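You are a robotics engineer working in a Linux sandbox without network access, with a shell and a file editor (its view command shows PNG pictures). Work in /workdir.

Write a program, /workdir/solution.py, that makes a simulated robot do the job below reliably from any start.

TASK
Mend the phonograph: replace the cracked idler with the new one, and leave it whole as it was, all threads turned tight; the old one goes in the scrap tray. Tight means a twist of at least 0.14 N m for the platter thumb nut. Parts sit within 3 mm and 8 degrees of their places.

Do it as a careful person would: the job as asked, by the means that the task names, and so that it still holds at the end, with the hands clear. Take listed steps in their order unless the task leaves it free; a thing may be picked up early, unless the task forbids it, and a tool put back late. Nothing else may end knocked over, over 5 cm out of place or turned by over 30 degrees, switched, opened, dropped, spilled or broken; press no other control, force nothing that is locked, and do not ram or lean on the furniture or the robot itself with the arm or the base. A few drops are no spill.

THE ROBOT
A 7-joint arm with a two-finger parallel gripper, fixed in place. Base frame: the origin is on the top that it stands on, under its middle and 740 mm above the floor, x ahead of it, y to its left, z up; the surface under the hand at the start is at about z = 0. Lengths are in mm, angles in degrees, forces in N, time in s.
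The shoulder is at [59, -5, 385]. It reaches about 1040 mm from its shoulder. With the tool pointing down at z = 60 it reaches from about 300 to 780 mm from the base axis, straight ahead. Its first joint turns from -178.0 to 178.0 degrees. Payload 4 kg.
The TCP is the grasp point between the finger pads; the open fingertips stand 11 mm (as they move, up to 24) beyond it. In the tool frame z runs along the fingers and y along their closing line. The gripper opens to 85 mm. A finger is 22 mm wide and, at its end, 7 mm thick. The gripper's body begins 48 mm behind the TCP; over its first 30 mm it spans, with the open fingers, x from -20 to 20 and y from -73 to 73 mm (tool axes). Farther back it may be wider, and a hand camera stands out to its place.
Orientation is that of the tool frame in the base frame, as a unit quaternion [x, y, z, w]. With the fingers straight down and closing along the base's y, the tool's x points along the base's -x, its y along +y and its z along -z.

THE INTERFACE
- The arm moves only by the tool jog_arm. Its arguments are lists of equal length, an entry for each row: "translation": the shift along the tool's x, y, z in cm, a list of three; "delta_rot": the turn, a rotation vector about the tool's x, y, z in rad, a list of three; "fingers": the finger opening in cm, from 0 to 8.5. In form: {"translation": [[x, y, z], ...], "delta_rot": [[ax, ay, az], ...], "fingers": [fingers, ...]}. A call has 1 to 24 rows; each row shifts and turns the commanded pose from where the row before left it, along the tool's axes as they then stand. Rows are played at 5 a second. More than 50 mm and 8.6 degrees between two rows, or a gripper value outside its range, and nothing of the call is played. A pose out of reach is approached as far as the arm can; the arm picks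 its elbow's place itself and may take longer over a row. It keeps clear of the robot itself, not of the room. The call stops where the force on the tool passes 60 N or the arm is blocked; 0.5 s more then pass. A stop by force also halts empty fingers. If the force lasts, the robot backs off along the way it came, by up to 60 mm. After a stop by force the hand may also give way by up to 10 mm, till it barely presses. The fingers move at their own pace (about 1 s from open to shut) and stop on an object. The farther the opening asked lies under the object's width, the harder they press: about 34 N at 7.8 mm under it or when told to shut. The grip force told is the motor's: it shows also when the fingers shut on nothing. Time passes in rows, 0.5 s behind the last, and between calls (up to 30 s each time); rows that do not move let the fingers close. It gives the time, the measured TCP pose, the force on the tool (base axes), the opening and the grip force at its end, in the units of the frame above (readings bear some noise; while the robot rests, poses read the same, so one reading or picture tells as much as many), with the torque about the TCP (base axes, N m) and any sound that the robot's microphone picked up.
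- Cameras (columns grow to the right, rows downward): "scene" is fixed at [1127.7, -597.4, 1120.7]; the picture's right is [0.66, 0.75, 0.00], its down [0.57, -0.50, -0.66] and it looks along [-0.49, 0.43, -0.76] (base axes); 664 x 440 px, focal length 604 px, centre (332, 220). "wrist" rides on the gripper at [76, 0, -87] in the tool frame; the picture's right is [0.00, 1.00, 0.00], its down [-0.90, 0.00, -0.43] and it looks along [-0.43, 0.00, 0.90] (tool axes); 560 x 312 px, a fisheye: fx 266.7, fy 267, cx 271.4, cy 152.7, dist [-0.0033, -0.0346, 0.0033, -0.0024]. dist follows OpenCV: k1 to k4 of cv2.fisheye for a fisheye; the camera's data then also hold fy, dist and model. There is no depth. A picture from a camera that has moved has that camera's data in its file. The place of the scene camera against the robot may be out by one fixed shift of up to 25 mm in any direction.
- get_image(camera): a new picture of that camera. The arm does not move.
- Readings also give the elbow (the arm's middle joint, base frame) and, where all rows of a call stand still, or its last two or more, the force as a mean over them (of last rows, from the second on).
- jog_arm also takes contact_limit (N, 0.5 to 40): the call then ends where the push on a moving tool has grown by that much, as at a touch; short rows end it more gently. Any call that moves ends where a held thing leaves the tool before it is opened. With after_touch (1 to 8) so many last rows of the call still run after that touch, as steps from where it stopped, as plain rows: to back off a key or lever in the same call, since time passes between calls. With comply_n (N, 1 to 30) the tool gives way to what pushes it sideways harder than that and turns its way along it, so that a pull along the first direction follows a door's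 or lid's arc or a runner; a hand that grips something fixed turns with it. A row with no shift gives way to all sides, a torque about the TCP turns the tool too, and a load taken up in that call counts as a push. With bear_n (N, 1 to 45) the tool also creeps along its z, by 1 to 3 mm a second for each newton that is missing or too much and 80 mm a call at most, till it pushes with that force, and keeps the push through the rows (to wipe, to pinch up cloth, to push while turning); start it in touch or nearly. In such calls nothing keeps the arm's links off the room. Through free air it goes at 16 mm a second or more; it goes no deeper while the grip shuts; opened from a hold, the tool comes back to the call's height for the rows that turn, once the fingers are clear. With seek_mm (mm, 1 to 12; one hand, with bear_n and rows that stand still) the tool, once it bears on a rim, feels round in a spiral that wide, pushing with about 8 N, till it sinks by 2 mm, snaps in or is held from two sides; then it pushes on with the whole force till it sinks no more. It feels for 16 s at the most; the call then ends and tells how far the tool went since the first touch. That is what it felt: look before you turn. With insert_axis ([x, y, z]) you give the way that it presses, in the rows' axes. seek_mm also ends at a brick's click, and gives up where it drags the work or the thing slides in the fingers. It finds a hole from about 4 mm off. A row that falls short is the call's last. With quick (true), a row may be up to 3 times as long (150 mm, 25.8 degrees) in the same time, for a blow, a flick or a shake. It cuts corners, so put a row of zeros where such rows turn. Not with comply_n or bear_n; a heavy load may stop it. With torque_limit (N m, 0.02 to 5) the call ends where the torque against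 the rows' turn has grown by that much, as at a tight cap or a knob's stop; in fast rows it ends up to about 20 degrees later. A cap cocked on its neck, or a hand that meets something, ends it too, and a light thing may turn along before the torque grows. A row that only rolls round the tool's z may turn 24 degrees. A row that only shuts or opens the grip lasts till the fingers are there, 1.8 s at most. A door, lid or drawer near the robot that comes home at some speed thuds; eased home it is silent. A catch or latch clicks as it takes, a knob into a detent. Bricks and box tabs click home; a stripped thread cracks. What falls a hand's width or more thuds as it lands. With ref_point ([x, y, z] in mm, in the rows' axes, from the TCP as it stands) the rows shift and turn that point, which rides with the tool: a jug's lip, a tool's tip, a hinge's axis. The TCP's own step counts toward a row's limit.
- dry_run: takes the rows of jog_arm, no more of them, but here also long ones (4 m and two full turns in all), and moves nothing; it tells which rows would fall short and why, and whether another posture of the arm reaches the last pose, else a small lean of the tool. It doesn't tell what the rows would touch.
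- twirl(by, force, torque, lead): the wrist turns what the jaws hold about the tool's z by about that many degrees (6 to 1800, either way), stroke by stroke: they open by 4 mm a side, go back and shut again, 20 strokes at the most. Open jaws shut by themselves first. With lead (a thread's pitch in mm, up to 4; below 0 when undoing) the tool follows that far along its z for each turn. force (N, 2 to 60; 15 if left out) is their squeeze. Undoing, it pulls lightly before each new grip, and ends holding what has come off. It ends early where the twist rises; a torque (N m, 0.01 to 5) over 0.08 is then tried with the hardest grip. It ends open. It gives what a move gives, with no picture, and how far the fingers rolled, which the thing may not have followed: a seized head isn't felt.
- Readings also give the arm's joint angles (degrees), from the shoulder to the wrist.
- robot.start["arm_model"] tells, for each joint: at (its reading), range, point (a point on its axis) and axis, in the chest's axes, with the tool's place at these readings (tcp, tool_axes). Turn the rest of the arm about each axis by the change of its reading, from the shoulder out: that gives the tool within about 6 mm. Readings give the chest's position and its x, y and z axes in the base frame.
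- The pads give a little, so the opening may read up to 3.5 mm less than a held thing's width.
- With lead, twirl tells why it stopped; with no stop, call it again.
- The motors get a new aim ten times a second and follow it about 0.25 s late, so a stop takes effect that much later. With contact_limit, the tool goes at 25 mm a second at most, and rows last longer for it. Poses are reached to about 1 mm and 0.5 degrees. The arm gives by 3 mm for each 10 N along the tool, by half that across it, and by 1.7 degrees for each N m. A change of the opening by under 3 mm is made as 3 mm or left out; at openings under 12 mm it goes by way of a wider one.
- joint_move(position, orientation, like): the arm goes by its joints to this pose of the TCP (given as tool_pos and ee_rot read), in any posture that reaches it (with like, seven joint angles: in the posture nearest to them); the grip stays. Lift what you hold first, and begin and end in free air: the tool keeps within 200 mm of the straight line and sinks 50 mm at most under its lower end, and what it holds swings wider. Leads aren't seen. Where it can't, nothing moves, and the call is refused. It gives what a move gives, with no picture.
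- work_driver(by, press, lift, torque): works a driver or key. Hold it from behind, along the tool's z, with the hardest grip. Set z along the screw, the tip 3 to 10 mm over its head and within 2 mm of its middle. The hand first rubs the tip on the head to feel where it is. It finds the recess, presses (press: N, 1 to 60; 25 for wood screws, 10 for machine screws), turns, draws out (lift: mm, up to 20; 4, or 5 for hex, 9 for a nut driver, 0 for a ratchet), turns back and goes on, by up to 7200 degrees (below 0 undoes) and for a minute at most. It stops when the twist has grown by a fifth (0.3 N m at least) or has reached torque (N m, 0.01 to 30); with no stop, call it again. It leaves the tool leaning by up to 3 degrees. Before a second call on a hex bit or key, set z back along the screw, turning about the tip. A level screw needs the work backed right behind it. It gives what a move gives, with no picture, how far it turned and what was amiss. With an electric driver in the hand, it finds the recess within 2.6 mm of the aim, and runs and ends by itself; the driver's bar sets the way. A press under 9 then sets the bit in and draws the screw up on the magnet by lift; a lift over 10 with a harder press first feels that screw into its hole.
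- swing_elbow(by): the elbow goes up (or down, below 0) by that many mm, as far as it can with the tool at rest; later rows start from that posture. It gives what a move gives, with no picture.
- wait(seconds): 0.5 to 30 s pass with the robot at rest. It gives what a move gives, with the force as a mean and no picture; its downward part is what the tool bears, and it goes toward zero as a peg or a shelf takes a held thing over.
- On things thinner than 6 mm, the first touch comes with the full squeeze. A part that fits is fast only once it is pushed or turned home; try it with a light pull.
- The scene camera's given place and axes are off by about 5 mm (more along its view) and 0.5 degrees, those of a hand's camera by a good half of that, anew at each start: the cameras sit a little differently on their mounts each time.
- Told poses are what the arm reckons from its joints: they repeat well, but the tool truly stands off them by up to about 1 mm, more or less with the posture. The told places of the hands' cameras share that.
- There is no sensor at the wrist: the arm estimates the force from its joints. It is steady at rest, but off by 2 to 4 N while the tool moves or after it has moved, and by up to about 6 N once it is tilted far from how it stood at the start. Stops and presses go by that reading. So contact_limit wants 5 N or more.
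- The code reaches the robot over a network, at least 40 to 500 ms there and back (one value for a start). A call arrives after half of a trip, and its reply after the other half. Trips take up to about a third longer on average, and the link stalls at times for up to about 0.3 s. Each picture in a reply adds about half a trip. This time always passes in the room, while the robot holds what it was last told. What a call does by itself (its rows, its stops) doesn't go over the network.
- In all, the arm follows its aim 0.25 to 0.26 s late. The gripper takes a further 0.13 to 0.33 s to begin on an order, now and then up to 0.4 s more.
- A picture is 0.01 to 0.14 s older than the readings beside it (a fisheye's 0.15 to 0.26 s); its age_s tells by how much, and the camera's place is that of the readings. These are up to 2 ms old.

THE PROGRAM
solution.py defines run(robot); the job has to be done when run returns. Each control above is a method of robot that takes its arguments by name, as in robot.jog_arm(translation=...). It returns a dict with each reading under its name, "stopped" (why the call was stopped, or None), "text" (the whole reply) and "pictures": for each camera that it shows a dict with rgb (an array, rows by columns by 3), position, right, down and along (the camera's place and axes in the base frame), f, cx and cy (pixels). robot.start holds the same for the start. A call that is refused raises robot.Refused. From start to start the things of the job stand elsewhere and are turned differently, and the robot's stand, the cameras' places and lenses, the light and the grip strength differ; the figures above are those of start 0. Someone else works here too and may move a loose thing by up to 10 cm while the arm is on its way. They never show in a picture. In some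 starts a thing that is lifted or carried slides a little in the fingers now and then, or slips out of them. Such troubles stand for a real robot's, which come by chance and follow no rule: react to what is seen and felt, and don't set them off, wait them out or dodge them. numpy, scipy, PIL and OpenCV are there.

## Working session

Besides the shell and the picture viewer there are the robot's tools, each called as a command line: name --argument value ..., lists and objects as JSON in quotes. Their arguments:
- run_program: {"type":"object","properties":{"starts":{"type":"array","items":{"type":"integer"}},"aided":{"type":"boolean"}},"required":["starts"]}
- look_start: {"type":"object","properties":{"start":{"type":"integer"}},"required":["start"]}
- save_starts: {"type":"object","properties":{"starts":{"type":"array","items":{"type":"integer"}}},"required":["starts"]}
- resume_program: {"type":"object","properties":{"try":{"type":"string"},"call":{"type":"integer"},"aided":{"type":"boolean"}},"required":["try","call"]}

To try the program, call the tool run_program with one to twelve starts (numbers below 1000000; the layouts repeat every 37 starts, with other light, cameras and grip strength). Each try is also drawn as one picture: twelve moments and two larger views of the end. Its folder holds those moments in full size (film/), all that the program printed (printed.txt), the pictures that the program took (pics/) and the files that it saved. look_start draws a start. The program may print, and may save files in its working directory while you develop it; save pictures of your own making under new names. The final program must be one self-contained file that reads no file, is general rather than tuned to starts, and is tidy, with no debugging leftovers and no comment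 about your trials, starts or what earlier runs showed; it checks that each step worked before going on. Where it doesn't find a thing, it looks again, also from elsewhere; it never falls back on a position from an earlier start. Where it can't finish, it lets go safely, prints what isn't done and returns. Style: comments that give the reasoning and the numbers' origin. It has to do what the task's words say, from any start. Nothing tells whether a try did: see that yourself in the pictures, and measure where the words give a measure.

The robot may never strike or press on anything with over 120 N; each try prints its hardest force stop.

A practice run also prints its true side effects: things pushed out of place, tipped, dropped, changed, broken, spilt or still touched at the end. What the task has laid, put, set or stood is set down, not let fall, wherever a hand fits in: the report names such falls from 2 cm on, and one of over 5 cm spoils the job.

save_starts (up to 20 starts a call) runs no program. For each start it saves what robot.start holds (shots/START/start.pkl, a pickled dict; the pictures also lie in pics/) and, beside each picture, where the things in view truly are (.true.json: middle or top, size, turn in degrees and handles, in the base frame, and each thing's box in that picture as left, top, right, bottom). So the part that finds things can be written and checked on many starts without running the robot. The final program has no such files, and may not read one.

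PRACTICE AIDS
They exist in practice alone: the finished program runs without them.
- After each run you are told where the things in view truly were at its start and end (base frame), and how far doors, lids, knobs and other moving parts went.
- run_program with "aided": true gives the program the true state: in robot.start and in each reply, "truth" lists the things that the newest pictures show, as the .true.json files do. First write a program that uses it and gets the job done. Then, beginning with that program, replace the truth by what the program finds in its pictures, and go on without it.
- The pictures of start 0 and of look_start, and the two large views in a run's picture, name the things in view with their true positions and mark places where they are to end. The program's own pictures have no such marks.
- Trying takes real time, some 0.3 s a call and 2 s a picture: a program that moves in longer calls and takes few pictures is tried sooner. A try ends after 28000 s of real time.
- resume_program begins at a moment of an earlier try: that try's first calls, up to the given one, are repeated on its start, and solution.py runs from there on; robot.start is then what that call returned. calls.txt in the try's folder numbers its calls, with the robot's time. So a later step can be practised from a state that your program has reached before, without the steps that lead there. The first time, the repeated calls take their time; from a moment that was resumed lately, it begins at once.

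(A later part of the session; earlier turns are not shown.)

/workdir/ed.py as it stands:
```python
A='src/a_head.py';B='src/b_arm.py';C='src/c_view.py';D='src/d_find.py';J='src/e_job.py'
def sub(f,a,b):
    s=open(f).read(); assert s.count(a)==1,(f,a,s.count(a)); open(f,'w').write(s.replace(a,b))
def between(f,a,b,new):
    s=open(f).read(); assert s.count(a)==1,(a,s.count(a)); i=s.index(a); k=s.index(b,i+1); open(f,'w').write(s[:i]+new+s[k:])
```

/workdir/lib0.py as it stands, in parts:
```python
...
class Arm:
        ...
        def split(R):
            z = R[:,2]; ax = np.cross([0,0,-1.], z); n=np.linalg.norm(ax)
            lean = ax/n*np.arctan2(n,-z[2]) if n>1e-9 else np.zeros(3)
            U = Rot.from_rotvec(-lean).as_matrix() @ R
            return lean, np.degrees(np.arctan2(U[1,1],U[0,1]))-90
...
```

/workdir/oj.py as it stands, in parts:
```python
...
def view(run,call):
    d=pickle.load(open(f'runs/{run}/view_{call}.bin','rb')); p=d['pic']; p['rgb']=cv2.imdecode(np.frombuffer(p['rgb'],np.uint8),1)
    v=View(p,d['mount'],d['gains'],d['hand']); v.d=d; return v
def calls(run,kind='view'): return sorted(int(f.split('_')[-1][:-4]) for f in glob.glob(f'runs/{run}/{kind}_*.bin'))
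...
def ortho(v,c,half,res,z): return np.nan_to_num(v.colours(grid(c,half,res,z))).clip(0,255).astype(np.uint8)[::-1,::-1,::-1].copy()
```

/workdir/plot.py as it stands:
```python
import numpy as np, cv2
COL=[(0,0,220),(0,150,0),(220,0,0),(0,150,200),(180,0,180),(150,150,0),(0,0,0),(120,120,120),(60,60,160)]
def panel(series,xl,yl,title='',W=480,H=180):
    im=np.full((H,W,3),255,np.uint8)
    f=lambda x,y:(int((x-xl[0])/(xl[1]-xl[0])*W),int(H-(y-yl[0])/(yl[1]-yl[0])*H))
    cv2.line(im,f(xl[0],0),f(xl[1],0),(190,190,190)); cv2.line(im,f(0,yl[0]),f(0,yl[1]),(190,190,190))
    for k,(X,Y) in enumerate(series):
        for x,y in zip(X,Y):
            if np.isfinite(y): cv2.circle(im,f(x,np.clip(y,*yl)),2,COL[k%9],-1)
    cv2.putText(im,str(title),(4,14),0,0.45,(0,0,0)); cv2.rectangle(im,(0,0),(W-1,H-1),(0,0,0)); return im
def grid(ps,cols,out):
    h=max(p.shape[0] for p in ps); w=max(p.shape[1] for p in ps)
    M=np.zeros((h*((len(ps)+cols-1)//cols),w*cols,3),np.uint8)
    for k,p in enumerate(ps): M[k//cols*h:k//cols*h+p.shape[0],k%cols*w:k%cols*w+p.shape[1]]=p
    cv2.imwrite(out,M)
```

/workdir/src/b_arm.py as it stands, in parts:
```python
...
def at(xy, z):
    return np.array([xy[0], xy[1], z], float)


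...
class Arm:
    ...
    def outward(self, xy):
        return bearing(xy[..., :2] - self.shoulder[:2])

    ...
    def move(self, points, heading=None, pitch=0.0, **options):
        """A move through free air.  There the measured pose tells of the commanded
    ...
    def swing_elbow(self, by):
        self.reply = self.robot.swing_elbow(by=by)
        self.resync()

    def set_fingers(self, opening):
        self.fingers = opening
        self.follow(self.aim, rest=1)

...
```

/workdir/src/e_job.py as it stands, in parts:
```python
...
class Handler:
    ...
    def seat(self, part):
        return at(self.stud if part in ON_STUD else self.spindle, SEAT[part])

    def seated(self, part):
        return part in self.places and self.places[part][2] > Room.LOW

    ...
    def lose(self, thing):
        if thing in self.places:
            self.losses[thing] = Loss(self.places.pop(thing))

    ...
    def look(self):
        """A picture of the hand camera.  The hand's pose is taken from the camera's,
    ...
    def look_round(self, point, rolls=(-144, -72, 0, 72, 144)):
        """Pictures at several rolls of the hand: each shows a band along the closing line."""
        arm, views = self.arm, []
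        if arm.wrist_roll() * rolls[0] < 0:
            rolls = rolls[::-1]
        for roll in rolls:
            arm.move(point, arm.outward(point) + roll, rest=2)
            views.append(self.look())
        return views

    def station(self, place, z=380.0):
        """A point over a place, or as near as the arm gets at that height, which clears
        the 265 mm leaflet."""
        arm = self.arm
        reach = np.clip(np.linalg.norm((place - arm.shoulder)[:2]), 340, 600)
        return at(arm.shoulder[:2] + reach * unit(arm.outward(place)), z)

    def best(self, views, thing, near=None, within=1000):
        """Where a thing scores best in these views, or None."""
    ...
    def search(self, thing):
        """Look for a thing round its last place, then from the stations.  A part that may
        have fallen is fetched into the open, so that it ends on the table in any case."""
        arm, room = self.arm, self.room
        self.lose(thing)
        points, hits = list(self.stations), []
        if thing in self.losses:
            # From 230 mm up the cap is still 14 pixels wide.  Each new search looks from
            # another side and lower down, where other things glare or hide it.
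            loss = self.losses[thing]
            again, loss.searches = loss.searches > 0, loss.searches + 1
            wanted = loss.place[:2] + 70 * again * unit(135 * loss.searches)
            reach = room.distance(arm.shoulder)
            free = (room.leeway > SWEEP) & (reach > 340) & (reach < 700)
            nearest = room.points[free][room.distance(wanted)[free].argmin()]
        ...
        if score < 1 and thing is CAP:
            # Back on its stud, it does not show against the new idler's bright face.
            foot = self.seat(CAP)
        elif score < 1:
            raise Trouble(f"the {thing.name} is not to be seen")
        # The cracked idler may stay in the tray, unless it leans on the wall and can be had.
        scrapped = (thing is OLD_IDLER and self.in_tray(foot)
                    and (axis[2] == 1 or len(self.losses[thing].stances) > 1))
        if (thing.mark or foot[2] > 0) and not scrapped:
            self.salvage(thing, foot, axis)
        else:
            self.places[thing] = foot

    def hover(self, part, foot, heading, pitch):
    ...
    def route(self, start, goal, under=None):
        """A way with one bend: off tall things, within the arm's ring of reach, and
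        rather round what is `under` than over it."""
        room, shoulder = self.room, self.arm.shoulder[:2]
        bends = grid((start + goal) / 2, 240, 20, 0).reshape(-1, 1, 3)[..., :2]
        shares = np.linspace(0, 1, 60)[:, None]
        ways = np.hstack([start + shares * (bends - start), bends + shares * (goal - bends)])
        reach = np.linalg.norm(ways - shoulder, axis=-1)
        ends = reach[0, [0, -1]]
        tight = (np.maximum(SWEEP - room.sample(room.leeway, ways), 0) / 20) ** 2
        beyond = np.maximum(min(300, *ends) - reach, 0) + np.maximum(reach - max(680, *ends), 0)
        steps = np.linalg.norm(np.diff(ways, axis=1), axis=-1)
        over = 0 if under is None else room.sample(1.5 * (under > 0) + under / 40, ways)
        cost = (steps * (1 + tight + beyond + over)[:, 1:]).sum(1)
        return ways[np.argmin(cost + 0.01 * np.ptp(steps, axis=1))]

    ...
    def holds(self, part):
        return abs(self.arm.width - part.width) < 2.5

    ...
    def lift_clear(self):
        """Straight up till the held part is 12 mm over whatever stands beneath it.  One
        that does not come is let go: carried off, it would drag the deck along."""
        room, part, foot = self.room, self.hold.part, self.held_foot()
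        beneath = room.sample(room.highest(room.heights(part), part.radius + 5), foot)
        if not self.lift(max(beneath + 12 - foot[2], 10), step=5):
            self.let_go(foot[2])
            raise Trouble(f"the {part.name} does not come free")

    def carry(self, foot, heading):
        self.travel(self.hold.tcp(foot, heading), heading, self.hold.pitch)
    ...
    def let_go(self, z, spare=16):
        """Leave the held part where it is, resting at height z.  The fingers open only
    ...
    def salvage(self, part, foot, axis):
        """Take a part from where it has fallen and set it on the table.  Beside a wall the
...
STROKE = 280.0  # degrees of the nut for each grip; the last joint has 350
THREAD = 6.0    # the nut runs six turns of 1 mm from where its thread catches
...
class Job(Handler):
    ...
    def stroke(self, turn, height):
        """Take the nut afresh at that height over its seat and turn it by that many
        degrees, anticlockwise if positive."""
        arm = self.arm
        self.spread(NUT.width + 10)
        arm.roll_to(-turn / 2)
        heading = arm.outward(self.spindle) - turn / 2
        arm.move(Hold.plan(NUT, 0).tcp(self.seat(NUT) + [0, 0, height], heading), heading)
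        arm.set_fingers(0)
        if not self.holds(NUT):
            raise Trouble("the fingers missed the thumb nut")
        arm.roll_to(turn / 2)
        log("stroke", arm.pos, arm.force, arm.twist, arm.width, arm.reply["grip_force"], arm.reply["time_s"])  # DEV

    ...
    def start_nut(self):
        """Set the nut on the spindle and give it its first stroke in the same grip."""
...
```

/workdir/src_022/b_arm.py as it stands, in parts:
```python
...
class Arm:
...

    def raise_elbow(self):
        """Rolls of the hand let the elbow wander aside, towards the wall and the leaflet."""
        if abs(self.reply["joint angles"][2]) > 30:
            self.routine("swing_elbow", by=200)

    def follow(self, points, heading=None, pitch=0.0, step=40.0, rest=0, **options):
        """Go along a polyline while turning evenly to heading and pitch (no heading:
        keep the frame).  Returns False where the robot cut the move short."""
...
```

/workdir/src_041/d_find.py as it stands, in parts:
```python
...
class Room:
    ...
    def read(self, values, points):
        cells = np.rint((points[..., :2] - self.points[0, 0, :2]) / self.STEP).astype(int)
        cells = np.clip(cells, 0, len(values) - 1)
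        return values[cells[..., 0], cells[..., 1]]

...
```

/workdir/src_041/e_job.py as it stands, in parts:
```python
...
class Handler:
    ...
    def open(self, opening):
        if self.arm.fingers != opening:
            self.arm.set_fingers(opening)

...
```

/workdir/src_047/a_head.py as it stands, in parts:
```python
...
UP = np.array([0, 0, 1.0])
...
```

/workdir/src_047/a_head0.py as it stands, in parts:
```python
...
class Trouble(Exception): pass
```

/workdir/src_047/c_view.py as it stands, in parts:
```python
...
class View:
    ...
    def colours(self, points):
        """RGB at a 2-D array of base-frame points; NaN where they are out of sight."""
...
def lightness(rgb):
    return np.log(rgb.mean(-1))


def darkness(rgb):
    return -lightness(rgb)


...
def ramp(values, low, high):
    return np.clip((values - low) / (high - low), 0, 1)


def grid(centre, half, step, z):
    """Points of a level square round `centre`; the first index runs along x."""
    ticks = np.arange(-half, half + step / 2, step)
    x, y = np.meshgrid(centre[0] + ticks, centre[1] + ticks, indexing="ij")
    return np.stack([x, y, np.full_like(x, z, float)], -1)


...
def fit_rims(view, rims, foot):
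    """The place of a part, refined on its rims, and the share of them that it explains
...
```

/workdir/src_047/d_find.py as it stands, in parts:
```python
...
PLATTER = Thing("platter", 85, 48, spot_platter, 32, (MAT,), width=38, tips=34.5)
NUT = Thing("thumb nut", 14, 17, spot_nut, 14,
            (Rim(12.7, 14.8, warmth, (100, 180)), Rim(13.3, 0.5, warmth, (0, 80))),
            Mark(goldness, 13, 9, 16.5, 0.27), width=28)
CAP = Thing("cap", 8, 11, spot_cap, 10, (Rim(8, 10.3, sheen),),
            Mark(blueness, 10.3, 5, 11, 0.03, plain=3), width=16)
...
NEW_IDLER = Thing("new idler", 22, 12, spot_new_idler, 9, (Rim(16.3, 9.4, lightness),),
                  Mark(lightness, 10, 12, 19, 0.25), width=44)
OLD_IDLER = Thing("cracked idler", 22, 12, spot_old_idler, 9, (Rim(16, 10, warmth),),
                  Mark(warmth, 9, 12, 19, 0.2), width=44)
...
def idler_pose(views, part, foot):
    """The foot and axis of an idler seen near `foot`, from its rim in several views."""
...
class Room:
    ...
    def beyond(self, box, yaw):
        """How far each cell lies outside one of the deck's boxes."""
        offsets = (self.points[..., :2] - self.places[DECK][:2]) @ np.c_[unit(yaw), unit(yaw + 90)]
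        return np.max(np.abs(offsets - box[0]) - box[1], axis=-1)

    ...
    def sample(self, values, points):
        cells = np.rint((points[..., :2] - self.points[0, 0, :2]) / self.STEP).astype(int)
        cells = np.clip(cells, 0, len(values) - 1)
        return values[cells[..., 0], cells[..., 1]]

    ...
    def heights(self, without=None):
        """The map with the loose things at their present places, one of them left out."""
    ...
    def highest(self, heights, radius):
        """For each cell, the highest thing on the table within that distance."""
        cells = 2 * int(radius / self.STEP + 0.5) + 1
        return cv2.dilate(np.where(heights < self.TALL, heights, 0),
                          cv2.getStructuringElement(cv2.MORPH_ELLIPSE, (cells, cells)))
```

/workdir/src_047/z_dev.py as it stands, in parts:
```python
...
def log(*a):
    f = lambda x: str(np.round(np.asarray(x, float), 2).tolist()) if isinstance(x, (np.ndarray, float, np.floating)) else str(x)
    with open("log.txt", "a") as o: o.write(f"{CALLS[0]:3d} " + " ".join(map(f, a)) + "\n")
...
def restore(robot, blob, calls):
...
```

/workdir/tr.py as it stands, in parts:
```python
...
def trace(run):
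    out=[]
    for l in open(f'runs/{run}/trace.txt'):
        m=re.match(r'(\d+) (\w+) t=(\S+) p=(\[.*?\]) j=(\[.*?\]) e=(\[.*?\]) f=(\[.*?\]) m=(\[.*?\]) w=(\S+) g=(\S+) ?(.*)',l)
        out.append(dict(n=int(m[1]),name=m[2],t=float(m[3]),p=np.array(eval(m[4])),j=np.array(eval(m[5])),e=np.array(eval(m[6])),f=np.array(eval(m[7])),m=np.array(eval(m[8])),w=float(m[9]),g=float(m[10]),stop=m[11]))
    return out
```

View /workdir/runs/057_start10/film.png

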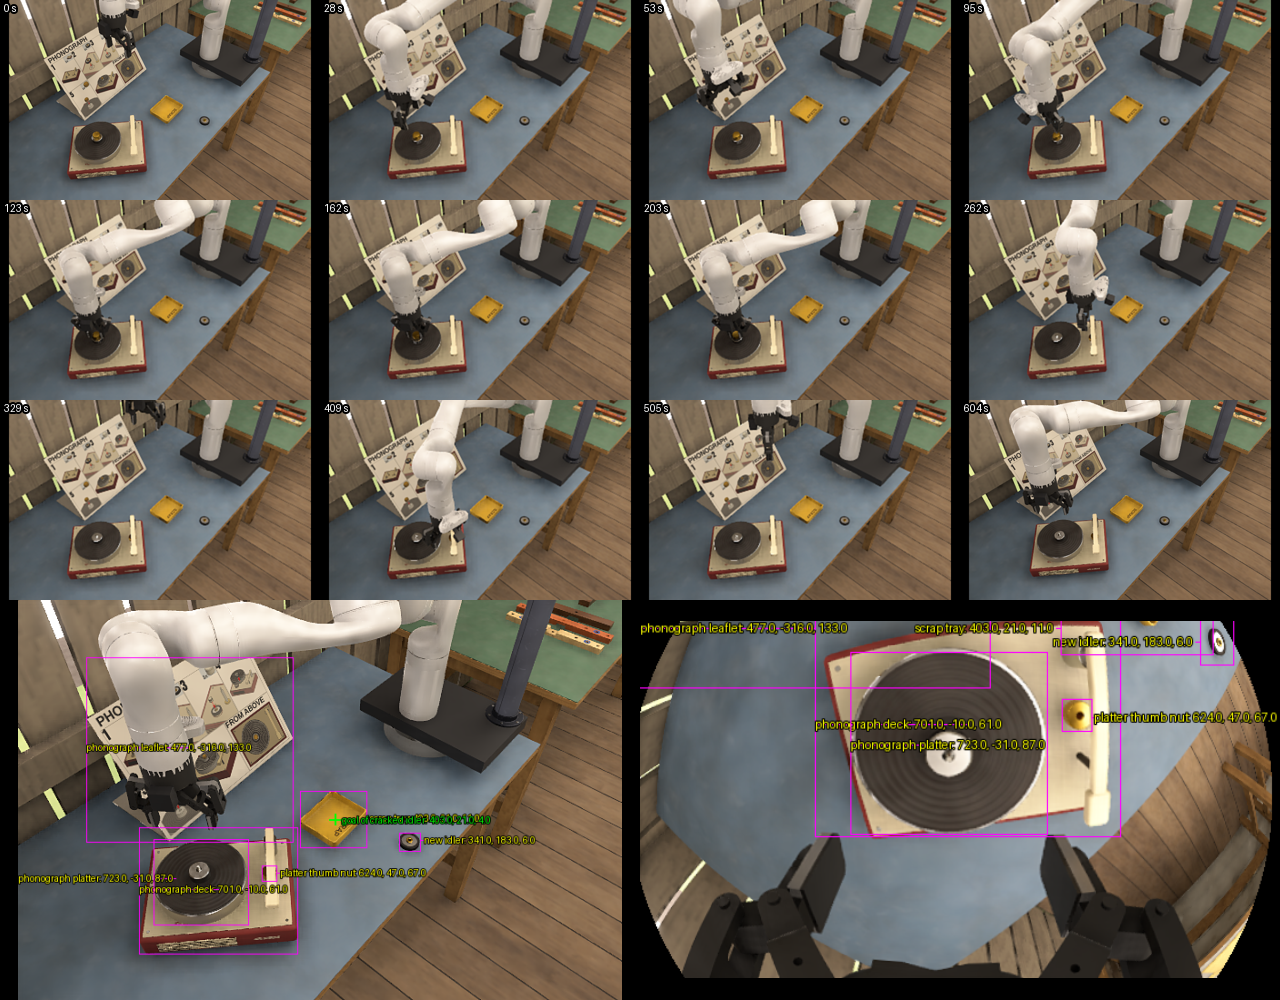

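```bash
cd /workdir && cat > elb2.py <<'E'
import re,sys,numpy as np
d='runs/'+sys.argv[1]
marks={int(l.split()[0]):l[4:].strip()[:30] for l in open(d+'/log.txt') if ' == ' in l}
out=[]
for l in open(d+'/trace.txt'):
    m=re.match(r'(\d+) (\w+) t=\S+ p=(\[.*?\]) j=(\[.*?\]) e=(\[.*?\])',l)
    if m:
        p,j,e=map(lambda s:np.array(eval(s)),m.groups()[2:]); u=p[:2]-[60,0]; u/=np.linalg.norm(u); w=e[:2]-[60,0]
        k=int(m[1])
        for c in sorted(marks):
            if c<k: out.append('\n'+marks.pop(c)+': ')
        out.append(f"{'S' if m[2]=='swing_elbow' else ''}{u[0]*w[1]-u[1]*w[0]:.0f}/{j[2]:.0f} ")
print(''.join(out))
E
python elb2.py 057_start7; python elb2.py 057_start13
```

```text
== look over the table t= 0.0: 47/26 -16/-8 -5/0 -20/-12 -37/-24 -55/-35 -88/-51 -94/-38 -16/-5 47/25 29/13 -38/-12 -115/-38 -99/-51 -108/-55 -85/-42 -59/-28 -33/-14 -6/-0 
== take off the thumb nut t= 5: -6/-0 -89/-32 -82/-24 -82/-24 27/11 27/11 26/11 -271/-76 -270/-75 -270/-75 -270/-75 71/25 71/25 71/25 -241/-67 -240/-67 -240/-67 -240/-67 104/35 103/35 104/35 -183/-52 -183/-52 -183/-52 -182/-52 141/46 140/46 140/46 -175/-51 -177/-51 -175/-51 -175/-50 165/53 164/53 166/53 -179/-52 -180/-52 -179/-52 -179/-52 147/48 146/48 145/48 -172/-50 -173/-50 -174/-50 -173/-50 177/56 176/56 176/56 -177/-52 -176/-52 -177/-52 -176/-52 178/56 177/56 177/56 -193/-55 -194/-57 -193/-58 -67/-18 -67/-18 -65/-17 -65/-17 -66/-18 -66/-18 
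== take off the platter t= 216: -66/-18 34/6 48/8 48/8 28/5 -34/-12 -36/-18 -34/-17 -34/-17 -34/-17 -37/-17 
== find the cracked idler t= 2: -61/-22 -92/-34 -28/-9 
== take off the cap t= 256.4: -28/-9 3/3 -2/2 -2/2 -1/2 -0/2 -60/-17 -60/-17 -58/-17 -58/-17 -59/-17 -58/-17 
== scrap the cracked idler t= : -59/-17 -1/2 -2/1 -2/1 -3/1 -88/-27 -92/-30 -84/-31 -83/-30 -83/-30 -83/-31 -82/-32 
== fit the new idler t= 313.4: -81/-32 -74/-31 -57/-30 -57/-30 -60/-30 -28/-10 -28/-10 -26/-9 -26/-9 -30/-10 -60/-19 -58/-18 -58/-18 -59/-18 -5/0 -6/0 
== fit new idler t= 351.6: -6/0 -6/0 -6/0 -4/1 -4/1 
== fit the cap t= 359.6: -5/1 -66/-19 -62/-18 -63/-18 -62/-18 -2/2 -2/2 
== fit cap t= 377.5: -2/2 -2/1 -2/1 1/3 0/3 1/2 -0/2 -0/2 -0/2 3/3 2/2 2/2 3/3 2/2 2/2 3/3 4/3 3/3 6/4 
== fit the platter t= 399.6: 6/4 -30/-13 -26/-13 -26/-13 -26/-13 15/2 43/11 
== fit platter t= 420.8: 44/11 56/10 58/11 57/11 47/12 47/12 -54/-19 
== start the thumb nut t= 436.: -48/-13 -46/-12 -45/-12 -47/-12 -167/-51 -167/-51 
== fit thumb nut t= 452.2: -165/-49 -164/-48 -164/-48 174/56 173/56 173/56 173/55 
== tighten the thumb nut t= 46: -161/-47 -161/-47 -161/-47 158/51 158/51 -171/-50 -169/-49 -169/-49 157/51 157/51 -159/-46 -158/-46 -158/-46 174/55 173/55 -160/-46 -159/-46 -159/-46 156/50 156/50 -161/-47 -159/-46 -159/-46 151/49 151/49 -165/-48 -164/-47 -164/-47 147/48 146/47 -160/-46 -159/-46 -159/-46 151/49 154/49 -29/-7 -25/-6 -22/-5 -18/-4 -16/-3 -12/-2 -9/-1 -6/-0 -3/1 0/2 3/3 6/4 10/5 -27/-7 -27/-7 -24/-6 -20/-5 -18/-4 -15/-3 -12/-2 -10/-1 -7/-0 -4/1 -2/2 1/3 4/4 7/5 8/5 9/6 9/6 9/6 8/5 9/7 9/7 9/8 9/8 

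== look over the table t= 0.0: -1/3 -3/2 11/11 -5/0 -21/-11 -45/-25 -71/-39 -76/-29 1/3 77/35 59/23 -14/-3 -86/-28 -76/-36 -86/-42 -61/-29 -36/-16 -6/0 23/16 
== take off the thumb nut t= 6: 23/16 -61/-21 -57/-16 -57/-16 57/20 57/20 57/20 -261/-73 -261/-73 -261/-73 -260/-73 98/33 98/33 97/33 -205/-58 -206/-58 -208/-58 -207/-58 175/54 177/55 175/54 -172/-49 -172/-49 -172/-49 -172/-49 181/56 180/56 181/56 -199/-56 -199/-56 -200/-56 -199/-56 159/51 160/50 159/50 -183/-52 -183/-52 -183/-52 -182/-52 161/51 162/51 161/51 -180/-52 -180/-52 -180/-52 -180/-52 173/54 173/54 172/54 -191/-54 -191/-54 -192/-54 -192/-54 174/54 172/54 171/54 -184/-53 -183/-54 -184/-55 -60/-21 -57/-19 -55/-18 -55/-18 -55/-19 -56/-19 
== take off the platter t= 233: -57/-19 -8/-0 -7/0 -7/0 -8/-0 -19/-4 -19/-4 -9/-1 -8/-1 -34/-9 -34/-9 
== find the cracked idler t= 2: -85/-30 -48/-16 -123/-42 
== take off the cap t= 275.7: -123/-42 5/4 3/3 4/3 5/4 6/4 -48/-10 -42/-9 -42/-9 -49/-12 -49/-12 
== scrap the cracked idler t= : -49/-12 4/3 2/2 2/2 5/3 -63/-18 -66/-24 -46/-24 -45/-23 -45/-23 -46/-24 -44/-24 
== fit the new idler t= 335.5: -44/-24 -58/-21 -60/-21 -60/-21 -59/-21 -4/1 6/4 
== fit new idler t= 356.1: 7/4 5/3 5/3 11/6 11/6 
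== fit the cap t= 365.8: 11/6 -46/-11 -36/-7 -34/-7 -39/-8 12/6 
== fit cap t= 381.9: 12/6 10/5 11/5 16/8 16/8 16/7 16/7 16/7 16/7 16/7 15/6 15/6 15/6 15/6 15/6 18/7 18/8 17/7 22/11 
== fit the platter t= 407.3: 23/11 -37/-9 -15/-2 -13/-1 -25/-5 -8/-1 -7/-1 
== fit platter t= 427.7: -7/-0 -6/0 -6/0 -6/0 -5/0 -5/0 -74/-25 
== start the thumb nut t= 444.: -56/-19 -59/-20 -58/-20 -59/-20 -171/-50 -183/-54 
== fit thumb nut t= 463.9: -182/-53 -182/-52 -182/-52 170/54 169/54 169/54 169/54 
== tighten the thumb nut t= 47: -197/-56 -195/-55 -195/-56 163/51 162/51 -186/-53 -185/-53 -186/-53 161/51 163/51 -190/-54 -190/-54 -190/-54 173/54 175/54 -180/-52 -180/-51 -180/-51 167/52 169/53 -168/-48 -168/-48 -168/-48 163/51 162/51 -174/-50 -173/-49 -173/-49 173/54 173/54 -173/-50 -172/-49 -175/-50 173/54 173/54 -34/-9 -30/-8 -27/-7 -23/-6 -21/-5 -17/-4 -14/-3 -11/-2 -8/-1 -5/0 -2/1 1/2 4/3 -33/-9 -34/-9 -29/-8 -26/-7 -25/-6 -21/-5 -18/-4 -16/-3 -12/-2 -9/-1 -7/0 -2/1 1/2 3/3 4/3 5/4 5/4 4/4 5/4 5/5 5/5 5/5 5/5 
```

```bash
cd /workdir && grep -H "idler height" runs/*/log.txt | sed 's/runs.//; s/.log.txt//' | cut -c1-120
```

```text
035_start13:325 idler height [613.58, -216.32, 2.32] [0.02, 0.01, 1.0]
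035_start13:370 idler height [616.54, -215.16, 0.37] [0.02, 0.02, 1.0]
035_start21:483 idler height [444.6, -160.52, 2.29] [0.01, 0.01, 1.0]
035_start21:528 idler height [444.72, -156.61, 0.19] [0.01, 0.01, 1.0]
035_start28:527 idler height [605.1, -154.65, 2.29] [0.01, 0.02, 1.0]
035_start28:572 idler height [608.38, -152.76, 0.46] [0.02, 0.02, 1.0]
035_start33:365 idler height [610.45, -249.91, 1.94] [0.0, 0.02, 1.0]
035_start33:412 idler height [608.97, -253.93, -0.28] [-0.0, 0.02, 1.0]
036_start12:451 idler height [200.59, 309.17, -0.02] [-0.01, 0.02, 1.0]
036_start14:297 idler height [559.2, 306.72, 0.31] [-0.0, 0.03, 1.0]
036_start18:351 idler height [400.56, -26.28, 0.61] [0.02, 0.01, 1.0]
038_start19:311 idler height [631.96, 176.39, -0.01] [-0.0, 0.04, 1.0]
040_start26:318 idler height [72.66, -363.14, 0.4] [0.01, 0.02, 1.0]
040_start27:243 idler height [575.19, -225.19, 0.29] [-0.0, 0.02, 1.0]
040_start29:366 idler height [579.5, 244.9, 0.18] [-0.01, 0.02, 1.0]
040_start34:365 idler height [353.44, -576.16, 0.67] [0.02, -0.01, 1.0]
040_start35:236 idler height [674.7, -157.34, 0.11] [0.02, 0.01, 1.0]
043_start1:264 idler height [655.27, 180.61, 0.39] [0.01, 0.01, 1.0]
043_start12:236 idler height [201.06, 313.4, 0.54] [-0.01, 0.02, 1.0]
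043_start21:227 idler height [695.06, -136.74, -0.74] [0.03, 0.03, 1.0]
043_start26:361 idler height [73.68, -359.64, 0.77] [0.01, 0.03, 1.0]
043_start3:248 idler height [490.24, -235.76, 0.3] [0.0, 0.02, 1.0]
043_start30:288 idler height [598.58, -238.18, 0.59] [0.01, 0.01, 1.0]
043_start34:272 idler height [325.6, -569.43, 0.12] [0.02, -0.01, 1.0]
043_start4:258 idler height [655.42, -104.2, 0.49] [0.01, 0.0, 1.0]
043_start4:306 idler height [670.21, -106.87, 0.65] [0.02, 0.01, 1.0]
043_start9:239 idler height [576.13, 395.51, 0.75] [0.0, 0.04, 1.0]
057_start121:200 idler height [444.07, 201.32, 1.43] [0.01, 0.0, 1.0]
057_start121:245 idler height [451.2, 198.77, 3.4] [0.02, 0.02, 1.0]
057_start121:290 idler height [452.15, 206.39, 1.32] [0.02, 0.02, 1.0]
057_start121:364 idler height [444.38, 200.41, 3.35] [0.02, 0.02, 1.0]
057_start121:409 idler height [446.07, 208.1, 1.34] [0.03, 0.02, 1.0]
057_start121:454 idler height [441.38, 209.2, 3.33] [0.02, 0.02, 1.0]
057_start121:528 idler height [443.51, 201.92, 1.46] [0.02, 0.01, 1.0]
057_start121:573 idler height [445.49, 209.97, 3.0] [0.03, 0.01, 1.0]
057_start121:618 idler height [449.84, 212.18, 1.19] [0.01, 0.0, 1.0]
```

```bash
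cd /workdir && cat > ud.py <<'E'
exec(open('oj.py').read())
S=[]
for f in sorted(glob.glob('runs/*/log.txt')):
    for m in re.finditer(r'(\d+) idler height (\[.*?\])',open(f).read()):
        r=f.split('/')[1]; k=int(m[1]); foot=np.array(eval(m[2]))
        vs=[view(r,j) for j in calls(r) if j<k-0 and j>k-16][-3:]
        inv=foot[2]>1.8
        S.append((r,k,foot,inv,vs))
if __name__=='__main__':
    ims=[]
    for r,k,foot,inv,vs in S:
        if r in('035_start13','057_start121','035_start33','043_start9','043_start21') and k<420:
            print(r,k,inv,[np.round(v.position-foot) for v in vs])
            ims.append(np.hstack([ortho(v,foot,25,0.25,foot[2]+9.4) for v in vs]))
    h=(len(ims)+1)//2; ims+= [ims[0]*0]*(2*h-len(ims))
    cv2.imwrite('ud.png',np.hstack([np.vstack(ims[:h]),np.vstack(ims[h:])]))
E
python ud.py; grep calibrated runs/057_start121/log.txt runs/043_start21/log.txt runs/043_start9/log.txt
```

```text
035_start13 325 True [array([-51., -53., 215.]), array([ 70., -27., 215.]), array([  5.,  77., 214.])]
035_start13 370 False [array([  5.,  76., 216.]), array([ 70., -29., 216.]), array([-50., -54., 216.])]
035_start33 365 True [array([  8.,  77., 214.]), array([ 70., -35., 213.]), array([-57., -53., 214.])]
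035_start33 412 False [array([  8.,  75., 216.]), array([ 68., -37., 217.]), array([-58., -54., 216.])]
043_start21 227 False [array([-12.,  73., 220.]), array([ 71., -12., 220.]), array([-38., -61., 220.])]
043_start9 239 False [array([ 21., -74., 212.]), array([ 60.,  45., 213.]), array([-65.,  41., 212.])]
057_start121 200 False [array([-53.,  50., 210.]), array([ 69.,  32., 210.]), array([  9., -76., 210.])]
057_start121 245 True [array([-53.,  52., 207.]), array([ 69.,  32., 207.]), array([  8., -75., 207.])]
057_start121 290 False [array([ 10., -75., 209.]), array([ 68.,  33., 210.]), array([-53.,  51., 210.])]
057_start121 364 True [array([-53.,  52., 208.]), array([ 68.,  34., 207.]), array([ 10., -74., 207.])]
057_start121 409 False [array([ 10., -74., 210.]), array([ 67.,  33., 210.]), array([-54.,  51., 210.])]
runs/057_start121/log.txt: 24 calibrated [1.55, -1.49, 6.57] [-0.16, 0.0, 0.08] [734.04, -30.4] 0.97 [0.93, 1.01, 1.07]
runs/043_start21/log.txt: 24 calibrated [-1.18, 4.08, -0.57] [-0.15, -0.51, 1.21] [418.08, 92.94] 0.99 [0.91, 0.99, 1.12]
runs/043_start9/log.txt: 24 calibrated [0.55, -1.68, 3.59] [-0.21, -0.84, 1.34] [249.56, 292.56] 0.94 [1.0, 1.02, 0.98]
```

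View /workdir/ud.png

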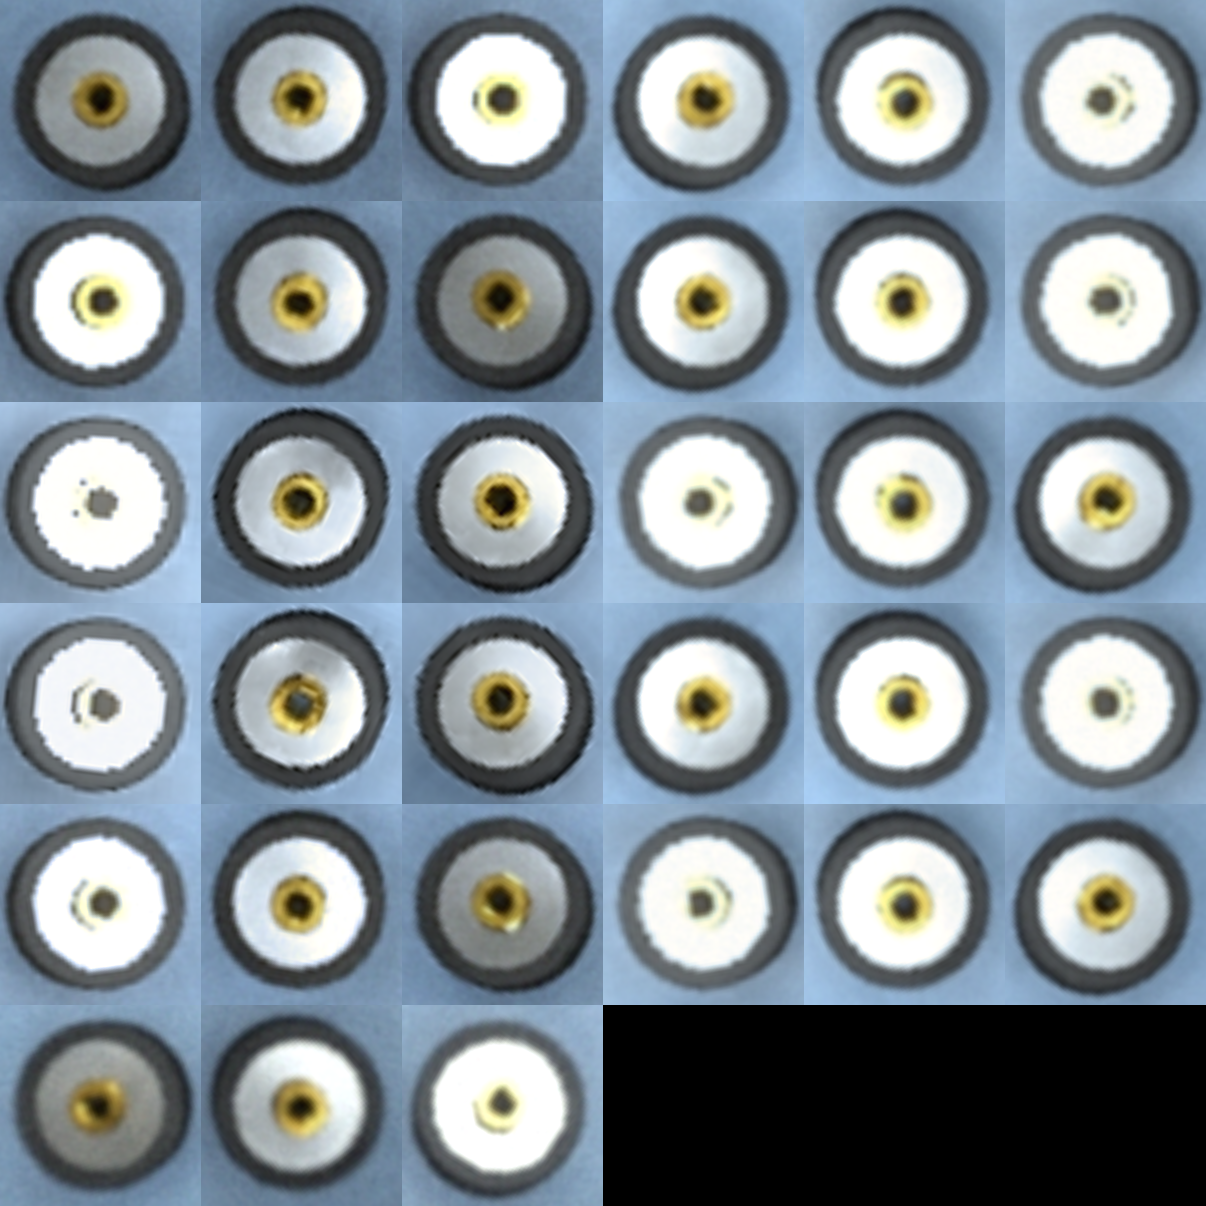

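```bash
cd /workdir && cat > ud2.py <<'E'
exec(open('ud.py').read().split("if __name__")[0])
def rise(v,foot,kind):
    f=fit_rims(v,NEW_IDLER.rims,foot)[0]
    pts=grid(f,4.5,0.25,f[2]+9.4); rgb=v.colours(pts); L=lightness(rgb); off=(pts-f)[...,:2]
    m=np.linalg.norm(off,axis=-1)<4.5
    lo=L[m].min(); hi=np.percentile(L[m],70)
    w=ramp(-L,-(lo+0.75*(hi-lo)),-(lo+0.25*(hi-lo)))*m
    c=(off*w[...,None]).sum((0,1))/w.sum()
    s=(f+9.4*UP-v.position); s=s[:2]/-s[2]
    return c@s/(s@s)
for r,k,foot,inv,vs in S:
    a=[rise(v,at(foot,0),0) for v in vs]
    print(r,k,'INV' if inv else '   ',round(foot[2],2),np.round(a,2),round(np.mean(a),2))
E
python ud2.py
```

```text
035_start13 325 INV 2.32 [-0.32 -0.61  0.14] -0.26
035_start13 370     0.37 [2.62 2.29 2.06] 2.32
035_start21 483 INV 2.29 [-0.21 -0.74  0.73] -0.07
035_start21 528     0.19 [2.9  1.78 2.  ] 2.23
035_start28 527 INV 2.29 [ 0.61 -1.91 -0.67] -0.65
035_start28 572     0.46 [3.12 1.5  2.05] 2.23
035_start33 365 INV 1.94 [ 0.94 -2.01 -0.36] -0.48
035_start33 412     -0.28 [2.56 4.48 2.86] 3.3
036_start12 451     -0.02 [1.97 4.96 3.14] 3.36
036_start14 297     0.31 [1.93 2.15 2.9 ] 2.32
036_start18 351     0.61 [2.18 2.92 2.77] 2.62
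038_start19 311     -0.01 [2.82 2.01 3.78] 2.87
040_start26 318     0.4 [3.04 1.68 2.44] 2.38
040_start27 243     0.29 [2.83 2.63 3.09] 2.85
040_start29 366     0.18 [2.84 2.49 2.3 ] 2.54
040_start34 365     0.67 [4.65 3.25 1.67] 3.19
040_start35 236     0.11 [2.47 3.19 2.86] 2.84
043_start1 264     0.39 [2.53 3.2  4.99] 3.57
043_start12 236     0.54 [1.41 2.8  2.99] 2.4
043_start21 227     -0.74 [3.2  1.49 2.18] 2.29
043_start26 361     0.77 [2.88 1.84 2.91] 2.54
043_start3 248     0.3 [2.86 1.71 3.44] 2.67
043_start30 288     0.59 [3.9  2.08 3.  ] 3.0
043_start34 272     0.12 [2.89 3.06 3.13] 3.03
043_start4 258     0.49 [3.68 2.99 2.53] 3.07
043_start4 306     0.65 [3.25 2.66 2.72] 2.88
043_start9 239     0.75 [0.59 1.23 2.54] 1.45
057_start121 200     1.43 [1.64 3.72 3.02] 2.79
057_start121 245 INV 3.4 [-1.13  0.71  0.42] 0.0
057_start121 290     1.32 [3.24 4.25 2.46] 3.32
057_start121 364 INV 3.35 [-1.19  1.75  0.76] 0.44
057_start121 409     1.34 [1.62 3.66 1.69] 2.33
057_start121 454 INV 3.33 [ 0.96  2.18 -1.53] 0.54
057_start121 528     1.46 [1.91 3.97 2.79] 2.89
057_start121 573 INV 3.0 [ 0.67  1.76 -0.78] 0.55
057_start121 618     1.19 [2.34 2.69 2.98] 2.67
```

```bash
cd /workdir && python - <<'E'
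from ed import *
between(D,'def upside_down(','    points = grid(foot, 12, 0.5','''def bush_height(view, foot):
    """How far the new idler's bush stands over its face, by the parallax of its dark bore."""
    face = fit_rims(view, NEW_IDLER.rims, foot)[0] + NEW_IDLER.rims[0].height * UP
    points = grid(face, 4, 0.25, face[2])
    dark = darkness(view.colours(points))
    bore = points[dark > (dark.max() + np.percentile(dark, 30)) / 2].mean(0)
    slant = (face - view.position)[:2] / (view.position - face)[2]
    return (bore - face)[:2] @ slant / (slant @ slant)


def upside_down(views, part, foot):
    """Turned over, the idler stands on its bush: its face is 2 mm higher, and no bush stands
    2.5 mm over that.  Either is measured to 1 mm only, so both count.  The nut and the cap
    show their 5 mm holes, 0.65 darker at least; their tops vary by 0.1."""
    if part is NEW_IDLER:
        raised = idler_pose(views, part, foot)[0][2] - foot[2]
        log("idler sides", raised, np.mean([bush_height(view, foot) for view in views]))  # DEV
        return raised - np.mean([bush_height(view, foot) for view in views]) > 0.5
''')
E
cat > ud3.py <<'E'
exec(open('ud.py').read().split("if __name__")[0])
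a=[]
for r,k,foot,inv,vs in S:
    f=at(foot,0)+[1,-1,0]
    a.append((inv,round(idler_pose(vs,NEW_IDLER,f)[0][2]-np.mean([bush_height(v,f) for v in vs]),2),upside_down(vs,NEW_IDLER,f)))
print(sorted(x[1] for x in a if x[0]),sorted(x[1] for x in a if not x[0]),all(x[0]==x[2] for x in a))
E
python ud3.py
```

```text
[np.float64(2.38), np.float64(2.41), np.float64(2.47), np.float64(2.62), np.float64(2.73), np.float64(2.89), np.float64(3.13), np.float64(3.35)] [np.float64(-3.72), np.float64(-3.51), np.float64(-3.18), np.float64(-3.16), np.float64(-2.99), np.float64(-2.86), np.float64(-2.7), np.float64(-2.7), np.float64(-2.64), np.float64(-2.6), np.float64(-2.54), np.float64(-2.37), np.float64(-2.27), np.float64(-2.18), np.float64(-2.08), np.float64(-2.06), np.float64(-2.06), np.float64(-2.05), np.float64(-2.02), np.float64(-2.01), np.float64(-2.0), np.float64(-1.8), np.float64(-1.8), np.float64(-1.57), np.float64(-1.43), np.float64(-1.3), np.float64(-0.99), np.float64(-0.72)] True
```

```bash
cd /workdir && python - <<'E'
from ed import *
# A: keep the elbow up
sub(B,'''    def set_fingers(self, opening):''','''    def raise_elbow(self):
        """The robot shares each roll of the hand with the elbow, which so drifts sideways,
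        towards shelves that no camera sees.  It is at its highest with joint 3 at zero."""
        if abs(self.reply["joint angles"][2]) > 15:
            self.swing_elbow(300)

    def set_fingers(self, opening):''')
sub(J,'''            arm.move(point, arm.outward(point) + roll, rest=2)
            views.append(self.look())
''','''            arm.move(point, arm.outward(point) + roll, rest=2)
            views.append(self.look())
            if roll == 0:
                arm.raise_elbow()
''')
# B: a part that was only moved still stands upright
sub(J,'''        arm, room = self.arm, self.room
        self.lose(thing)
        points, hits''','''        arm, room = self.arm, self.room
        fell = thing in self.losses
        self.lose(thing)
        points, hits''')
sub(J,'''        if (thing.mark or foot[2] > 0) and not scrapped:
            self.salvage(thing, foot, axis)
        else:
            self.places[thing] = foot
''','''        # A part that someone has only moved stands as it stood.
        moved = not fell and score > 1 and foot[2] == 0 and axis[2] == 1
        if scrapped or moved or not (thing.mark or foot[2] > 0):
            self.places[thing] = foot
        else:
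            self.salvage(thing, foot, axis)
''')
# C: a part that is stuck away from its seat is lost, not seated
sub(J,'''            self.let_go(foot[2])
            raise Trouble(f"the {part.name} does not come free")''','''            self.let_go(foot[2])
            if np.linalg.norm((foot - self.seat(part))[:2]) > 10:
                self.lose(part)
            raise Trouble(f"the {part.name} does not come free")''')
E
ls runs | grep -v '^0[0-2]' | tr '\n' ' ' | cut -c1-3000; cat drops.py | head -40
```

```text
030_start48 031_start10 031_start11 031_start5 031_start9 032_start5 033_start13 033_start28 033_start33 034_start13 034_start28 034_start33 035_start13 035_start21 035_start28 035_start30 035_start33 035_start7 036_start12 036_start14 036_start15 036_start16 036_start18 036_start19 036_start22 036_start23 037_start22 038_start19 039_start23 040_start17 040_start20 040_start24 040_start25 040_start26 040_start27 040_start29 040_start31 040_start32 040_start34 040_start35 040_start36 041_start52 041_start53 041_start54 041_start55 041_start56 041_start57 041_start59 041_start60 041_start61 041_start69 042_start58 042_start62 042_start63 042_start64 042_start65 042_start66 042_start67 042_start68 042_start70 042_start71 042_start72 042_start73 043_start1 043_start12 043_start13 043_start14 043_start21 043_start26 043_start3 043_start30 043_start34 043_start4 043_start6 043_start9 044_start34 045_start6 046_start0 046_start18 046_start2 046_start23 047_start0 047_start18 047_start2 047_start23 048_start74 048_start75 048_start76 048_start77 048_start78 048_start79 048_start80 048_start81 048_start82 048_start83 048_start84 048_start85 049_start84 050_start84 051_start84 052_start84 053_start84 054_start59 055_start59 056_start84 057_start10 057_start121 057_start13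 057_start158 057_start195 057_start47 057_start59 057_start7 057_start84 
# dev only: lets parts fall at random rows of a carry, to exercise the recovery
RNG = [None]; DROPS = {}
def drop_hook(real, name, kw):
    job = JOB[0]
    if name == "jog_arm" and job and job.hold and "contact_limit" not in kw and kw["fingers"][0] == 0:
        if RNG[0] is None: RNG[0] = np.random.default_rng(int(abs(job.spindle[0]) * 1000) + SEED)
        part = job.hold.part; steps = np.linalg.norm(kw["translation"], axis=1)
        hits = np.flatnonzero((RNG[0].random(len(steps)) < HAZARD) & (steps > 0.3))
        if len(hits) and DROPS.get(part, 0) < MAXDROPS and job.holds(part):
            DROPS[part] = DROPS.get(part, 0) + 1; k = hits[0]
            cut = {key: list(v[:k + 3]) for key, v in kw.items()}
            cut["fingers"] = [0] * k + [part.width / 10 + 0.8] * (len(cut["fingers"]) - k)
            real(**cut)
            reply = real(translation=[[0, 0, 0]] * 3, delta_rot=[[0, 0, 0]] * 3, fingers=[part.width / 10 + 0.8] * 3)
            reply["stopped"] = "DR"; log("DROPPED", part.name, reply["tool_pos"]); return reply
    return real(**kw)
HOOK[0] = drop_hook
```

```bash
cd /workdir && python - <<'E'
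from ed import *
sub(J,'''        if not self.holds(NUT):
            raise Trouble("the fingers missed the thumb nut")''','''        if not self.holds(NUT):
            self.lose(NUT)
            raise Trouble("the fingers missed the thumb nut")''')
sub(J,'''        arm = self.arm
        height = THREAD - STROKE / 360
''','''        arm = self.arm
        if not self.seated(NUT):
            self.start_nut()
        height = THREAD - STROKE / 360
''')
E
cat > ton.py <<'E'
exec(open('oj.py').read())
best={}
for d in sorted(glob.glob('runs/0[2-5]*_start*')):
    if not os.path.exists(d+'/log.txt'): continue
    t=open(d+'/log.txt').read(); m=re.search(r'(\d+) == fit the new idler',t)
    if m and 'TROUBLE' not in t[:m.start()] and '== look over' in t: best[int(d.split('start')[1])%37]=(d[5:],int(m[1]))
print(len(best))
def arm_zone(job): 
    r=job.room; return r.beyond(r.BOXES[3],r.yaw)<25
for lay,(run,k) in sorted(best.items()):
    try: job=restore(R,base64.b64encode(open(f'runs/{run}/state_{k}.bin','rb').read()),k)
    except Exception as e: print(lay,run,e); continue
    r=job.room; z=arm_zone(job); o=[]
    for part in (NUT,CAP,OLD_IDLER,NEW_IDLER):
        under=r.highest(r.heights(part),part.radius+20)
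        way=job.route(job.seat(part)[:2],job.places[part][:2],under)
        st=np.linalg.norm(np.diff(way,axis=0),axis=1)
        o.append(f"{(st*r.sample(z,way)[1:]).sum():4.0f}/{st.sum():3.0f}")
    print(lay,run,*o)
E
python ton.py
```

```text
31
0 029_start37   75/247    0/315   72/454   68/420
2 029_start39    0/231    0/321   80/362    0/584
3 029_start40    0/192    0/170    0/393    0/596
4 029_start41   73/234   83/269   71/402   68/352
5 031_start5    0/181   88/253   79/481   81/304
6 029_start43   74/248   80/287   79/460   76/312
7 057_start7    0/234    0/267   76/332    0/450
8 029_start45   74/276   78/271   56/476   82/356
9 031_start9   78/244   74/254   75/368   75/375
10 057_start84   73/249    0/151    0/412   80/513
11 031_start11    0/351   77/256   75/408   28/566
13 057_start13   76/284    0/133   76/416    0/324
15 041_start52    0/184    0/247    0/348    0/527
17 041_start54   78/260    0/112    0/435    0/299
18 041_start55   75/237    0/165   89/477   79/359
19 041_start56    6/302    4/302    0/505    0/359
20 041_start57    3/329    7/316   74/476   88/298
21 042_start58   73/229    0/111    0/415    0/271
22 057_start59   78/266    0/186    0/412    0/255
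24 041_start61    0/200    0/143    0/331    0/297
25 042_start62   77/243    0/360    0/423   77/363
26 042_start63    0/220    0/145    0/403    0/281
27 042_start64    0/187    0/112    0/513    0/376
28 042_start65    0/258   78/258   84/388   77/368
29 042_start66    0/184   86/313    0/373   84/420
30 042_start67   72/229    0/137   88/376   76/361
31 042_start68   75/226    0/397   77/329    0/130
32 041_start69   76/250   76/250    0/499   78/362
33 042_start70   81/240   75/257   74/383   74/477
35 042_start72   78/226    0/131   74/342   66/473
36 042_start73   77/232   75/238    0/336    0/199
```

```bash
cd /workdir && cp -r src src_058a && python - <<'E'
from ed import *
sub(J,'''        """A way with one bend: off tall things, within the arm's ring of reach, and
        rather round what is `under` than over it."""''','''        """A way with one bend: off tall things, within the arm's ring of reach, and rather
        round what is `under` than over it; most of all round the tonearm, the only thing
        over 120 mm, since the fingers do not get at what lies beneath it."""''')
sub(J,'''        over = 0 if under is None else room.sample(1.5 * (under > 0) + under / 40, ways)
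''','''        over = 0 if under is None else room.sample(
            1.5 * (under > 0) + under / 40 + 6 * (under > 120), ways)
''')
E
cat > ton2.py <<'E'
exec(open('ton.py').read().split('for lay,')[0])
rows=[];ims=[]
for lay,(run,k) in sorted(best.items()):
    job=restore(R,base64.b64encode(open(f'runs/{run}/state_{k}.bin','rb').read()),k)
    r=job.room; z=arm_zone(job); o=[]
    im=cv2.applyColorMap((np.sqrt(r.heights()/300)*255).astype(np.uint8),cv2.COLORMAP_BONE); im=cv2.resize(im,None,fx=2,fy=2,interpolation=0)
    for part,col in zip((NUT,CAP,OLD_IDLER,NEW_IDLER,PLATTER),((0,200,255),(255,255,0),(0,0,255),(0,255,0),(255,0,255))):
        under=r.highest(r.heights(part),part.radius+20)
        way=job.route(job.seat(part)[:2],job.places[part][:2],under)
        st=np.linalg.norm(np.diff(way,axis=0),axis=1)
        o.append(f"{(st*r.sample(z,way)[1:]).sum():4.0f}/{st.sum():3.0f}/{r.sample(r.leeway,way).min():3.0f}")
        cv2.polylines(im,[np.int32((way-r.points[0,0,:2])/2.5)[:,::-1]],False,col,1)
    c=np.int32((job.spindle-r.points[0,0,:2])/2.5*0.5+0.5*(np.array([450,0])-r.points[0,0,:2])/2.5)
    ims.append(cv2.resize(im[c[0]-180:c[0]+180,c[1]-180:c[1]+180][::-1,::-1],(220,220),interpolation=cv2.INTER_AREA))
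    print(lay,run,*o)
ims+=[ims[0]*0]*(36-len(ims))
cv2.imwrite('ton.png',np.vstack([np.hstack(ims[i:i+6]) for i in range(0,36,6)]))
E
python ton2.py
```

```text
31
0 029_start37   75/247/195    0/315/100    0/583/ 80    0/479/ 95    0/266/130
2 029_start39    0/231/145    0/325/185    0/492/125    0/584/135    0/334/111
3 029_start40    0/192/135    0/170/140    0/393/110    0/596/135   77/366/135
4 029_start41   69/239/155   71/276/135   82/399/135   70/344/120   75/540/115
5 031_start5    0/181/ 73   75/262/104   87/480/104   81/304/101   77/638/116
6 029_start43   80/234/145   76/269/205    0/562/ 95   75/316/180   79/298/130
7 057_start7    0/234/ 90    0/267/120    0/402/120    0/462/115   86/394/100
8 029_start45    0/359/ 87    3/357/ 84    0/500/ 95   72/363/159    0/218/102
9 031_start9   78/244/145   75/254/197   76/387/162   75/375/141   90/429/120
10 057_start84    0/372/150    0/151/155    0/412/155    0/556/ 75    0/247/ 77
11 031_start11    0/351/ 80    6/305/115    0/422/110    0/580/110   72/278/125
13 057_start13    0/356/120    0/133/110    0/522/105    0/324/100    0/251/100
15 041_start52    0/184/119    0/247/169    0/348/173    0/527/173    0/563/ 95
17 041_start54    0/323/136    0/112/150    0/435/160    0/299/160    0/254/115
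18 041_start55    0/395/120    0/165/ 95    0/494/123    0/456/117   16/275/105
19 041_start56    6/302/109    4/302/176    0/505/199    0/359/176    0/244/117
20 041_start57    3/329/121    7/316/125    0/555/110    0/402/ 90   74/273/134
21 042_start58    0/408/150    0/111/135    0/415/180    0/271/160    0/241/104
22 057_start59    0/400/150    0/186/130    0/412/145    0/255/171    0/318/127
24 041_start61    0/200/109    0/143/ 74    0/331/130    0/297/  0   74/464/107
25 042_start62    0/388/133    0/360/ 92    0/423/123    0/534/110   80/437/115
26 042_start63    0/220/134    0/145/109    0/403/157    0/281/148    0/494/112
27 042_start64    0/187/120    0/112/150    0/513/120    0/376/140    0/285/106
28 042_start65    0/258/129   73/258/150    0/451/125    0/554/ 75    0/312/134
29 042_start66    0/184/137    0/406/130    0/373/146    0/475/ 77    0/530/ 79
30 042_start67    0/440/110    0/137/ 85    0/460/105   68/349/ 55   75/462/109
31 042_start68   72/242/175    0/397/ 53    0/365/115    0/130/115   79/390/129
32 041_start69    7/394/113   10/311/127    0/499/120    0/392/116   52/311/127
33 042_start70   81/240/150   75/257/185   79/380/185   74/477/ 80    0/254/100
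35 042_start72   82/222/150    0/131/ 70   74/342/190   66/473/130    0/312/104
36 042_start73   76/232/135    0/315/120    0/348/110    0/199/ 63   71/441/123
```

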